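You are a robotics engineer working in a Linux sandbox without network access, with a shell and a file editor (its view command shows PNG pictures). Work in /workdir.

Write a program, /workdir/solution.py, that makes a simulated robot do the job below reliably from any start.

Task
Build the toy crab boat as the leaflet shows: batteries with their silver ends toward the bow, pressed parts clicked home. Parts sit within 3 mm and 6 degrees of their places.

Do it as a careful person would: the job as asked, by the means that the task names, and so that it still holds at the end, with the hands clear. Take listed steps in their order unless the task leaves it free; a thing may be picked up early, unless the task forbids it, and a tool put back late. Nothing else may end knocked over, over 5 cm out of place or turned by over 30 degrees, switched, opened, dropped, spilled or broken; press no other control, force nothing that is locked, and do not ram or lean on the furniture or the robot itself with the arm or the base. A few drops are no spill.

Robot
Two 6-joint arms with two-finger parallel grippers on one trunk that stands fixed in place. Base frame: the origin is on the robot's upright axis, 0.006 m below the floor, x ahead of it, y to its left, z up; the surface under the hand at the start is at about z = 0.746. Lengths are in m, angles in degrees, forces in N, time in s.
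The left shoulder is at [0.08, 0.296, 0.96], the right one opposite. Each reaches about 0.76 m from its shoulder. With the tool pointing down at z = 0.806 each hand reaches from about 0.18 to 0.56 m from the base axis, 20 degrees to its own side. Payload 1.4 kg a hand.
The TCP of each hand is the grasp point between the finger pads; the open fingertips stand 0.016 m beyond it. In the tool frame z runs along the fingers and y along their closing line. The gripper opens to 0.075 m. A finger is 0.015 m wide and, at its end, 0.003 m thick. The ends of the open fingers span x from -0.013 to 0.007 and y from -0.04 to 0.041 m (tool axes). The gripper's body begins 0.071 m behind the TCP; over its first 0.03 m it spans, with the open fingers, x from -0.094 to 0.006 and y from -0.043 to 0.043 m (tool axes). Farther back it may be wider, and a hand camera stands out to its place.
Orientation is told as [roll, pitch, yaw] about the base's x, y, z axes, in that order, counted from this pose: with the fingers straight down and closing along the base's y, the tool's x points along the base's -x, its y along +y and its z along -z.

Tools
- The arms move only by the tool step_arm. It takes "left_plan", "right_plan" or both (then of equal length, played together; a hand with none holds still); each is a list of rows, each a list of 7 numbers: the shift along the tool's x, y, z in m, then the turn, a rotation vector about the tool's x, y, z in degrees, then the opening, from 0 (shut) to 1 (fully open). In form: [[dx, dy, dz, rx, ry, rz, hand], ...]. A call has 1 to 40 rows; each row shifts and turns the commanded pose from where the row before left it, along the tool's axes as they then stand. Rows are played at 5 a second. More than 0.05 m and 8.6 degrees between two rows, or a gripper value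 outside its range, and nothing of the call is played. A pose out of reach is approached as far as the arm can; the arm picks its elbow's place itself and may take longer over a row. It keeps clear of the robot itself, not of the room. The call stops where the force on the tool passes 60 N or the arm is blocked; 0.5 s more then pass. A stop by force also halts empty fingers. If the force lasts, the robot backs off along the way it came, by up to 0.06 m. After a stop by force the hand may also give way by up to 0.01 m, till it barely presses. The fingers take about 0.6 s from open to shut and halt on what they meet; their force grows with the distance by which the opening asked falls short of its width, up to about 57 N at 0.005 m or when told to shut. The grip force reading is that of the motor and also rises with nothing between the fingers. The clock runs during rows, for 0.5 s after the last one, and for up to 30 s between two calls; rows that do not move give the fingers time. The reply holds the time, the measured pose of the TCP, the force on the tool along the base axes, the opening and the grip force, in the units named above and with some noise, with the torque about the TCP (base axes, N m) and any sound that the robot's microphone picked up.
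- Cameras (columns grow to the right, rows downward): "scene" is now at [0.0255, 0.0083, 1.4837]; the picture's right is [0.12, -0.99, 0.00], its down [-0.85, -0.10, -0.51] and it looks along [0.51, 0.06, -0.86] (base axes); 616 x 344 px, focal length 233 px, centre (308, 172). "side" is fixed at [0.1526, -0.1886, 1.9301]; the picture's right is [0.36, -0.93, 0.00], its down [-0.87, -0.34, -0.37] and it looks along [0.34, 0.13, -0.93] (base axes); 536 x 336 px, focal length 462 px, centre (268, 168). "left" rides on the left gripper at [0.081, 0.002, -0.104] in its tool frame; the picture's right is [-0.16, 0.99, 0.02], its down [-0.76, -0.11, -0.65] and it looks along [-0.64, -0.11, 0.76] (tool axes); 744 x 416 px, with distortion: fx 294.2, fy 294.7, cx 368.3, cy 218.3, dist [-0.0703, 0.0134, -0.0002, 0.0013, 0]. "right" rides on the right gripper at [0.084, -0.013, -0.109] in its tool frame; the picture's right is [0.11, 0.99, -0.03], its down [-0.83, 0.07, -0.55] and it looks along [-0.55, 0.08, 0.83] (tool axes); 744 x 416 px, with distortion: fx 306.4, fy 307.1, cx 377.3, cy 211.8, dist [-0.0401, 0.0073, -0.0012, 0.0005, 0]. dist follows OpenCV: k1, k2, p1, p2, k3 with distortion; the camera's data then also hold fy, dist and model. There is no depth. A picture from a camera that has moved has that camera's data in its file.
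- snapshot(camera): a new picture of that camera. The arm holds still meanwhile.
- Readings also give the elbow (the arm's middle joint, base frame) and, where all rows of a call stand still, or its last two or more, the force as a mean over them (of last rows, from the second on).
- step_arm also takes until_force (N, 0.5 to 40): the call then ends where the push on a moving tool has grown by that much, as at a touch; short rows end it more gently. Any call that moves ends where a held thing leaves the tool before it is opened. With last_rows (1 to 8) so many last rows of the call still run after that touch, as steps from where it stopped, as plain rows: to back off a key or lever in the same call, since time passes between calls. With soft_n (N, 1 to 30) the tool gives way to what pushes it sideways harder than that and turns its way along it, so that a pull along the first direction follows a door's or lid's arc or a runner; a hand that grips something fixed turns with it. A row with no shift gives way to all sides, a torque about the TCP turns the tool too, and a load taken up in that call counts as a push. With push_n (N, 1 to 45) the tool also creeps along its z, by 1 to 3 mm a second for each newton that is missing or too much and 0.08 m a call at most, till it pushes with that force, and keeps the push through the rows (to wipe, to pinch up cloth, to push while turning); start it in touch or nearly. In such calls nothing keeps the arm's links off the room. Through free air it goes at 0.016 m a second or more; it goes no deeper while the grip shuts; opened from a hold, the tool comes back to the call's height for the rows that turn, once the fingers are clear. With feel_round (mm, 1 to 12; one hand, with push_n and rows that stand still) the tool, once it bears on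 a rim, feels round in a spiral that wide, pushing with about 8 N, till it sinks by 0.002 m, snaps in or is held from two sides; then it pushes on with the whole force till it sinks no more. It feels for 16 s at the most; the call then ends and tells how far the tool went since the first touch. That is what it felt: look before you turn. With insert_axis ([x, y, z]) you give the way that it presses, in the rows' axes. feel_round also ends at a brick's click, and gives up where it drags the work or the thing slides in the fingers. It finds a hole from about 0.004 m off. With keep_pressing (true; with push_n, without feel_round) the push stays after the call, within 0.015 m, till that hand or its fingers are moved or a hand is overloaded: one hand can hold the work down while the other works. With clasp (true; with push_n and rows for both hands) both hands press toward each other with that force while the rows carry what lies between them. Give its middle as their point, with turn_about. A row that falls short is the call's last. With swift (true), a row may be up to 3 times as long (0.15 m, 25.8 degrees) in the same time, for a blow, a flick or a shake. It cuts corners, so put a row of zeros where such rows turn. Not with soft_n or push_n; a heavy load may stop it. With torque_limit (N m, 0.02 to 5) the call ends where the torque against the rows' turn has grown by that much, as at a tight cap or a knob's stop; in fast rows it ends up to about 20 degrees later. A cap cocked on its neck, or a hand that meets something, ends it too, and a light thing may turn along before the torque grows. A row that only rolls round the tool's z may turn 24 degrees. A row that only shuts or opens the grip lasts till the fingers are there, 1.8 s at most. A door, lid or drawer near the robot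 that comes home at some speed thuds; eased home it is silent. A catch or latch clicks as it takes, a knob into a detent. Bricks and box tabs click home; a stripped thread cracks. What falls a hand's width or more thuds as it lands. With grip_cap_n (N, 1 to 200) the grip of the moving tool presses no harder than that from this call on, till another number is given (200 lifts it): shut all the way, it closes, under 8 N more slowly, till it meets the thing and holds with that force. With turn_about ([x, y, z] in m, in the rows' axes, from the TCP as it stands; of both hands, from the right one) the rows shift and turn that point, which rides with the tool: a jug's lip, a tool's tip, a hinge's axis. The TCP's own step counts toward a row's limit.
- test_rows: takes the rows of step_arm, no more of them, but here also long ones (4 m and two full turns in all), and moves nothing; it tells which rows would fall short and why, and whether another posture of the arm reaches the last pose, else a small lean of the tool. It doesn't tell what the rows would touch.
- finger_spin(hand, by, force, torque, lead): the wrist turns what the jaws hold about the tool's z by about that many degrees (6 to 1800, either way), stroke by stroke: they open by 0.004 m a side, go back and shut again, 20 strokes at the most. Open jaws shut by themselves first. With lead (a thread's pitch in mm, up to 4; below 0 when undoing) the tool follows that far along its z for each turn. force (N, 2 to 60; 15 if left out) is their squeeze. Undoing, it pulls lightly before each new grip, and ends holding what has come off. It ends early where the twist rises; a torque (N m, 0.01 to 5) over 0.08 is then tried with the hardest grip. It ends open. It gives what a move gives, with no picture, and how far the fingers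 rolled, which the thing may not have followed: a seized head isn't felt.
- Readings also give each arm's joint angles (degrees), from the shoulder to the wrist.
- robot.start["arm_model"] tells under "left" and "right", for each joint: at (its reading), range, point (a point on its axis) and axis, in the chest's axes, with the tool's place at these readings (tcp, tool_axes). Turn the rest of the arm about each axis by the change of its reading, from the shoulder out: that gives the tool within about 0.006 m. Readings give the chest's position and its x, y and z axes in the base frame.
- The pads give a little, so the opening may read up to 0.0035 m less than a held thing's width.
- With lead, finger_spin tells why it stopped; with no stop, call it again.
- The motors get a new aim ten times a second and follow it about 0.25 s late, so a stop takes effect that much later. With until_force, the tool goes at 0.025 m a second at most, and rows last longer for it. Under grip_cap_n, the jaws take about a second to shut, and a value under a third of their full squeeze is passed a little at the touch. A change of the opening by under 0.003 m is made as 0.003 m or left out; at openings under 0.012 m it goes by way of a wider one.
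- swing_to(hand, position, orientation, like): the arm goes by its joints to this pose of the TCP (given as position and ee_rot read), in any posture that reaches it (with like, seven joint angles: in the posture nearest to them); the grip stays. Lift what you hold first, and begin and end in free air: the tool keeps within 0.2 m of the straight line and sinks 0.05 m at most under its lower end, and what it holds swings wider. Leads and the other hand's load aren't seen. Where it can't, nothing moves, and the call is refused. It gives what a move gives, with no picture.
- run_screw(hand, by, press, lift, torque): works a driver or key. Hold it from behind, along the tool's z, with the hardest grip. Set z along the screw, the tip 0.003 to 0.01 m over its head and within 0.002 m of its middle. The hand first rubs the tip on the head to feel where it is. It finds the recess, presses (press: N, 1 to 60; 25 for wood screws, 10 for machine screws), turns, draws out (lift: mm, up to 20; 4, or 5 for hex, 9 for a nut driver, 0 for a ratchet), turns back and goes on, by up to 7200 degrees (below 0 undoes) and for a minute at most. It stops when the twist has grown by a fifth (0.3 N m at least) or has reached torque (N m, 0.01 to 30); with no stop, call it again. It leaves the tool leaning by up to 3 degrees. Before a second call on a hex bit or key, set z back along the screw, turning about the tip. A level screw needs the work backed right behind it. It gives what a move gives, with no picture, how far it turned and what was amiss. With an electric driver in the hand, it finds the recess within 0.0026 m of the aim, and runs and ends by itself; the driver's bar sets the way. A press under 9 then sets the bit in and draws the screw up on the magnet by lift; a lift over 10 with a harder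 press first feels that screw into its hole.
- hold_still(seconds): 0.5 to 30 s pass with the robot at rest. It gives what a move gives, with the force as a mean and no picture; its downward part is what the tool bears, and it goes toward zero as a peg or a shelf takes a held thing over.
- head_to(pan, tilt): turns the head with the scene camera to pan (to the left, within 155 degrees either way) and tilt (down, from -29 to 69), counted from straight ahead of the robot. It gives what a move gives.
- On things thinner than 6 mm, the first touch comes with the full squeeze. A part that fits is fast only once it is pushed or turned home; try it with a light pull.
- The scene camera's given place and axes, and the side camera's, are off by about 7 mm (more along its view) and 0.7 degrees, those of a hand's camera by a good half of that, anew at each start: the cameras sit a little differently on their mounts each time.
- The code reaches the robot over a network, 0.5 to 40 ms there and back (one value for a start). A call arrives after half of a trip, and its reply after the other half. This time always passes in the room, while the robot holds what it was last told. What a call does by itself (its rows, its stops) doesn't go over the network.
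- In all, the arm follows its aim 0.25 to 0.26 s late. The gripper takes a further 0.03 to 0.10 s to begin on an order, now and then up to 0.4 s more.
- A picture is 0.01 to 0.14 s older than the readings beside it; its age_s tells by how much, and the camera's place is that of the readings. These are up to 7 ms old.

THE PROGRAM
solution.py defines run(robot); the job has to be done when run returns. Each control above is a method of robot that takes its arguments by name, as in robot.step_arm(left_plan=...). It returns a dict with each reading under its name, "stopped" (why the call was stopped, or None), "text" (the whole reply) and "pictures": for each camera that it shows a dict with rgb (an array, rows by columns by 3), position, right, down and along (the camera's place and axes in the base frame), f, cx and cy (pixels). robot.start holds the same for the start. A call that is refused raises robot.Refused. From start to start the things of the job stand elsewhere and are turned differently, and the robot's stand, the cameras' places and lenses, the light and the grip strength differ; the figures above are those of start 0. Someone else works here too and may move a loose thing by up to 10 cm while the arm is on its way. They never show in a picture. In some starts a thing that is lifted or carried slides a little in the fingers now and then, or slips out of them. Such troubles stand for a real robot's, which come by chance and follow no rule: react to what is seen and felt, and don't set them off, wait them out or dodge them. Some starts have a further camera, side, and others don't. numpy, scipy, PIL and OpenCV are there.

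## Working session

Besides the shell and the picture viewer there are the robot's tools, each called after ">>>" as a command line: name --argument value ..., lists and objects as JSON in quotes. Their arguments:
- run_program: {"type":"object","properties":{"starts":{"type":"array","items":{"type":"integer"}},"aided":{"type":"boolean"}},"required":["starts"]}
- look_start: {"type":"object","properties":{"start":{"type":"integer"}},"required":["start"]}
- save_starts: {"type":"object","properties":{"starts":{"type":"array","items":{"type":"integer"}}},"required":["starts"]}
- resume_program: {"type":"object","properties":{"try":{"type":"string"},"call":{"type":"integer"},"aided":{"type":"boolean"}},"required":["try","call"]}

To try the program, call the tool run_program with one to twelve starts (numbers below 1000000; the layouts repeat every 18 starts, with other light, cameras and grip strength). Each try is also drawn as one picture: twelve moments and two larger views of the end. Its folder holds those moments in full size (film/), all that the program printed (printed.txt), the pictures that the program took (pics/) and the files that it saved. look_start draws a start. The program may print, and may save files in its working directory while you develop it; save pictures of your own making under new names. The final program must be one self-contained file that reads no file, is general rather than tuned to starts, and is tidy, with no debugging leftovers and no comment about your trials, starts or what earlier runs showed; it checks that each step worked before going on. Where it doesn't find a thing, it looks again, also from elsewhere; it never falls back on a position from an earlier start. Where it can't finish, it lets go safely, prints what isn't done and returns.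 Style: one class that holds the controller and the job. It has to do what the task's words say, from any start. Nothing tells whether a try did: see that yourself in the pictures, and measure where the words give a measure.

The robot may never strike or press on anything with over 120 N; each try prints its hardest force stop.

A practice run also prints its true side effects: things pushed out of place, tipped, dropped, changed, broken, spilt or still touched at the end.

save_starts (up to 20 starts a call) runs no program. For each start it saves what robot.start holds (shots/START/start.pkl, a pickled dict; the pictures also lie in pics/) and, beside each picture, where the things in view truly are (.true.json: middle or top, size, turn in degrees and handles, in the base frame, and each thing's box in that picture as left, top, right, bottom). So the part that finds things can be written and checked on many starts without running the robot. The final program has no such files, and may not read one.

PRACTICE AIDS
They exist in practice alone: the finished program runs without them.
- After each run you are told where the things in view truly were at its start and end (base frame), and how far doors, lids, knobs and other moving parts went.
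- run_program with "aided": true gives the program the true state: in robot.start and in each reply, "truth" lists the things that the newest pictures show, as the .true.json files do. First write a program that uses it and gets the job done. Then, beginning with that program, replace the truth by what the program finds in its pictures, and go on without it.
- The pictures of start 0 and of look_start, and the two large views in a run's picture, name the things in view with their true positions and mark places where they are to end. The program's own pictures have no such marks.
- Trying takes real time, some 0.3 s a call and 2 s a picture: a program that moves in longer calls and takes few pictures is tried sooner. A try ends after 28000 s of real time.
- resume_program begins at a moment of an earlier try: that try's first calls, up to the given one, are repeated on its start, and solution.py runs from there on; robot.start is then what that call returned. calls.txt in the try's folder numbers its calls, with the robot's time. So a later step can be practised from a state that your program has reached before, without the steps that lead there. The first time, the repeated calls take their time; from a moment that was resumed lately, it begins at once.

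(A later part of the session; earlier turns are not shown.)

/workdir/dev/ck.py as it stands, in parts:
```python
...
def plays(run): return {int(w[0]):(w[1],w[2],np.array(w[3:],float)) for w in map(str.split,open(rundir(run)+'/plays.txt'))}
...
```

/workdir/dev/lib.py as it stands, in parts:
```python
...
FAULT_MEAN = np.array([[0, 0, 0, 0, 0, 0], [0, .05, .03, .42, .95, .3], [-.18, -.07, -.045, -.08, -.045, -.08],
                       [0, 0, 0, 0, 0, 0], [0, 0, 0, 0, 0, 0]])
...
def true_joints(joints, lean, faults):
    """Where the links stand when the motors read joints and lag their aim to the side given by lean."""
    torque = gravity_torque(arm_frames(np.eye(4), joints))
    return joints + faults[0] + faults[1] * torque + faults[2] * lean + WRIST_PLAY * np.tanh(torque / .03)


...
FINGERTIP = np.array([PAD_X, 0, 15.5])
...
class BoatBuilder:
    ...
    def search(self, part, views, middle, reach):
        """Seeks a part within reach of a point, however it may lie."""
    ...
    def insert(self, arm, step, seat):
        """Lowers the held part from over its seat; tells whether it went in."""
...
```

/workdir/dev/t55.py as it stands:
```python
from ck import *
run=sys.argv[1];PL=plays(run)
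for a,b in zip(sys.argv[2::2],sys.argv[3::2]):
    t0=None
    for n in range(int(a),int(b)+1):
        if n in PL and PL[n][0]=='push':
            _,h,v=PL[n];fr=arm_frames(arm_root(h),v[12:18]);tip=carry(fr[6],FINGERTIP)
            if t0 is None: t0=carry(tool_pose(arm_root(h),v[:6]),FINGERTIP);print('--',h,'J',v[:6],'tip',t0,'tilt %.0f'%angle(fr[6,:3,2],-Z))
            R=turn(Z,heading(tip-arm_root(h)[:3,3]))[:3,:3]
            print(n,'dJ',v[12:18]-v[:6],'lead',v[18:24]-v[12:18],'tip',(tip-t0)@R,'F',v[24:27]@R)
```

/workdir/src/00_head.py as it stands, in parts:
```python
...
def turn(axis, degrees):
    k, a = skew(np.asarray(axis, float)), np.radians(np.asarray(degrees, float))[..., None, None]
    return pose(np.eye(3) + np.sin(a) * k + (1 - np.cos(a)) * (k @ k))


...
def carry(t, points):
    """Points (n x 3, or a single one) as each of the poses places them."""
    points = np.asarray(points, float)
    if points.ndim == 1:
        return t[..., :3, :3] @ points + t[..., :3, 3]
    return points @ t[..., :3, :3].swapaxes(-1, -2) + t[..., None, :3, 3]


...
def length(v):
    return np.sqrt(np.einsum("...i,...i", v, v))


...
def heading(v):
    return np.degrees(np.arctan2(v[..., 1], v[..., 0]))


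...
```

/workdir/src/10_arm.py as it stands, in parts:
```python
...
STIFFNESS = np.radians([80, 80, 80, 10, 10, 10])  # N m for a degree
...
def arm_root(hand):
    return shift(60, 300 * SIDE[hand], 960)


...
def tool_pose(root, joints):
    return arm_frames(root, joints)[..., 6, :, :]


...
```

>>> run_program --starts '[36,89,120]' --aided true

```text
start 36: the program ran to its end; ended at 2588 s after 1266 calls; force stops 0; side effects: none; picture: runs/058_start36/film.png
truly, at the start (base frame, m): ballast bar middle [0.644, 0.384, 0.754], turned 24.0 degrees; toy creel middle [0.693, 0.491, 0.76], turned 111.0 degrees; toy creel middle [0.281, 0.197, 0.76], turned 159.0 degrees; fish hatch middle [0.452, 0.214, 0.756], turned -97.0 degrees; winch drum middle [0.446, 0.352, 0.757], turned -23.0 degrees; wheelhouse middle [0.705, -0.082, 0.768], turned -152.0 degrees; smoke stack middle [0.356, -0.349, 0.764], turned 6.0 degrees; boat mast middle [0.435, 0.486, 0.815], turned 26.0 degrees; life ring middle [0.535, -0.385, 0.751], turned -4.0 degrees; boat rudder middle [0.35, 0.44, 0.768], turned 59.0 degrees; battery middle [0.35, 0.228, 0.753], turned -126.0 degrees; battery middle [0.32, 0.346, 0.753], turned -154.0 degrees; boat motor middle [0.425, 0.105, 0.755], turned -41.0 degrees; boat deck middle [0.348, -0.051, 0.759], turned 101.0 degrees; cabin roof middle [0.722, -0.497, 0.758], turned 48.0 degrees; red side light middle [0.519, -0.256, 0.753], turned -20.0 degrees
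truly, at the end (base frame, m): ballast bar middle [0.644, 0.384, 0.754], turned 24.0 degrees; toy creel middle [0.693, 0.491, 0.76], turned 111.0 degrees; toy creel middle [0.281, 0.197, 0.76], turned 159.0 degrees; fish hatch middle [0.452, 0.214, 0.756], turned -97.0 degrees; winch drum middle [0.446, 0.352, 0.757], turned -23.0 degrees; wheelhouse middle [0.663, -0.023, 0.784], turned -96.0 degrees; smoke stack middle [0.356, -0.349, 0.764], turned 6.0 degrees; boat mast middle [0.435, 0.486, 0.815], turned 26.0 degrees; life ring middle [0.536, -0.385, 0.751], turned -4.0 degrees; boat rudder middle [0.35, 0.44, 0.768], turned 59.0 degrees; battery middle [0.35, 0.228, 0.753], turned -126.0 degrees; battery middle [0.32, 0.346, 0.753], turned -154.0 degrees; boat motor middle [0.425, 0.105, 0.755], turned -41.0 degrees; boat deck middle [0.558, -0.015, 0.831], turned -81.0 degrees; cabin roof middle [0.664, -0.02, 0.757], turned -96.0 degrees; red side light middle [0.437, -0.111, 0.753], turned -148.0 degrees

start 89: the program ran to its end; ended at 1724 s after 844 calls; force stops 0; side effects: none; picture: runs/058_start89/film.png
truly, at the start (base frame, m): ballast bar middle [0.344, 0.305, 0.744], turned 72.0 degrees; toy creel middle [0.386, 0.221, 0.749], turned 130.0 degrees; toy creel middle [0.532, 0.28, 0.749], turned -47.0 degrees; fish hatch middle [0.504, 0.205, 0.746], turned -144.0 degrees; winch drum middle [0.694, 0.152, 0.747], turned 177.0 degrees; wheelhouse middle [0.678, -0.246, 0.758], turned 76.0 degrees; smoke stack middle [0.309, -0.137, 0.754], turned -141.0 degrees; boat mast middle [0.523, 0.248, 0.743], turned 78.0 degrees; life ring middle [0.528, -0.266, 0.741], turned -119.0 degrees; boat rudder middle [0.586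, 0.307, 0.741], turned 75.0 degrees; battery middle [0.46, 0.398, 0.743], turned 62.0 degrees; battery middle [0.683, 0.037, 0.743], turned 113.0 degrees; boat motor middle [0.424, 0.313, 0.745], turned -66.0 degrees; boat deck middle [0.409, -0.083, 0.748], turned -92.0 degrees; cabin roof middle [0.46, -0.402, 0.748], turned -118.0 degrees; red side light middle [0.403, -0.316, 0.743], turned 42.0 degrees
truly, at the end (base frame, m): ballast bar middle [0.344, 0.305, 0.744], turned 72.0 degrees; toy creel middle [0.386, 0.221, 0.749], turned 130.0 degrees; toy creel middle [0.532, 0.28, 0.749], turned -47.0 degrees; fish hatch middle [0.504, 0.205, 0.746], turned -144.0 degrees; winch drum middle [0.694, 0.152, 0.747], turned 177.0 degrees; wheelhouse middle [0.476, -0.173, 0.773], turned -178.0 degrees; smoke stack middle [0.299, -0.129, 0.754], turned -130.0 degrees; boat mast middle [0.523, 0.248, 0.743], turned 78.0 degrees; life ring middle [0.528, -0.266, 0.741], turned -119.0 degrees; boat rudder middle [0.586, 0.307, 0.741], turned 75.0 degrees; battery middle [0.46, 0.398, 0.743], turned 62.0 degrees; battery middle [0.674, 0.052, 0.743], turned 113.0 degrees; boat motor middle [0.424, 0.313, 0.745], turned -66.0 degrees; boat deck middle [0.461, -0.041, 0.815], turned -173.0 degrees; cabin roof middle [0.449, -0.174, 0.77], turned -178.0 degrees

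start 120: the program ran to its end; ended at 1498 s after 728 calls; force stops 0; side effects: none; picture: runs/058_start120/film.png
truly, at the start (base frame, m): ballast bar middle [0.547, 0.322, 0.75], turned -35.0 degrees; toy creel middle [0.343, 0.213, 0.755], turned -18.0 degrees; toy creel middle [0.323, 0.267, 0.755], turned -65.0 degrees; fish hatch middle [0.292, 0.113, 0.752], turned 79.0 degrees; winch drum middle [0.524, 0.159, 0.761], turned 97.0 degrees; wheelhouse middle [0.385, -0.537, 0.763], turned 17.0 degrees; smoke stack middle [0.476, -0.63, 0.759], turned -75.0 degrees; boat mast middle [0.405, 0.245, 0.808], turned 80.0 degrees; life ring middle [0.479, -0.458, 0.747], turned 161.0 degrees; boat rudder middle [0.678, 0.123, 0.763], turned 10.0 degrees; battery middle [0.687, 0.232, 0.749], turned 110.0 degrees; battery middle [0.617, -0.006, 0.749], turned 53.0 degrees; boat motor middle [0.548, -0.565, 0.751], turned -7.0 degrees; boat deck middle [0.347, -0.139, 0.754], turned -96.0 degrees; cabin roof middle [0.558, -0.495, 0.753], turned -155.0 degrees; red side light middle [0.357, -0.392, 0.748], turned -60.0 degrees
truly, at the end (base frame, m): ballast bar middle [0.547, 0.322, 0.75], turned -35.0 degrees; toy creel middle [0.343, 0.213, 0.755], turned -18.0 degrees; toy creel middle [0.323, 0.267, 0.755], turned -65.0 degrees; fish hatch middle [0.292, 0.113, 0.752], turned 79.0 degrees; winch drum middle [0.524, 0.159, 0.761], turned 97.0 degrees; wheelhouse middle [0.491, -0.249, 0.837], turned -96.0 degrees; smoke stack middle [0.476, -0.63, 0.759], turned -75.0 degrees; boat mast middle [0.405, 0.245, 0.808], turned 80.0 degrees; life ring middle [0.479, -0.458, 0.747], turned 161.0 degrees; boat rudder middle [0.678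, 0.123, 0.763], turned 10.0 degrees; battery middle [0.687, 0.232, 0.749], turned 110.0 degrees; battery middle [0.617, -0.006, 0.749], turned 53.0 degrees; boat motor middle [0.548, -0.565, 0.751], turned -7.0 degrees; boat deck middle [0.495, -0.204, 0.824], turned -95.0 degrees; cabin roof middle [0.491, -0.249, 0.863], turned -95.0 degrees; red side light middle [0.507, -0.271, 0.872], turned -154.0 degrees
```

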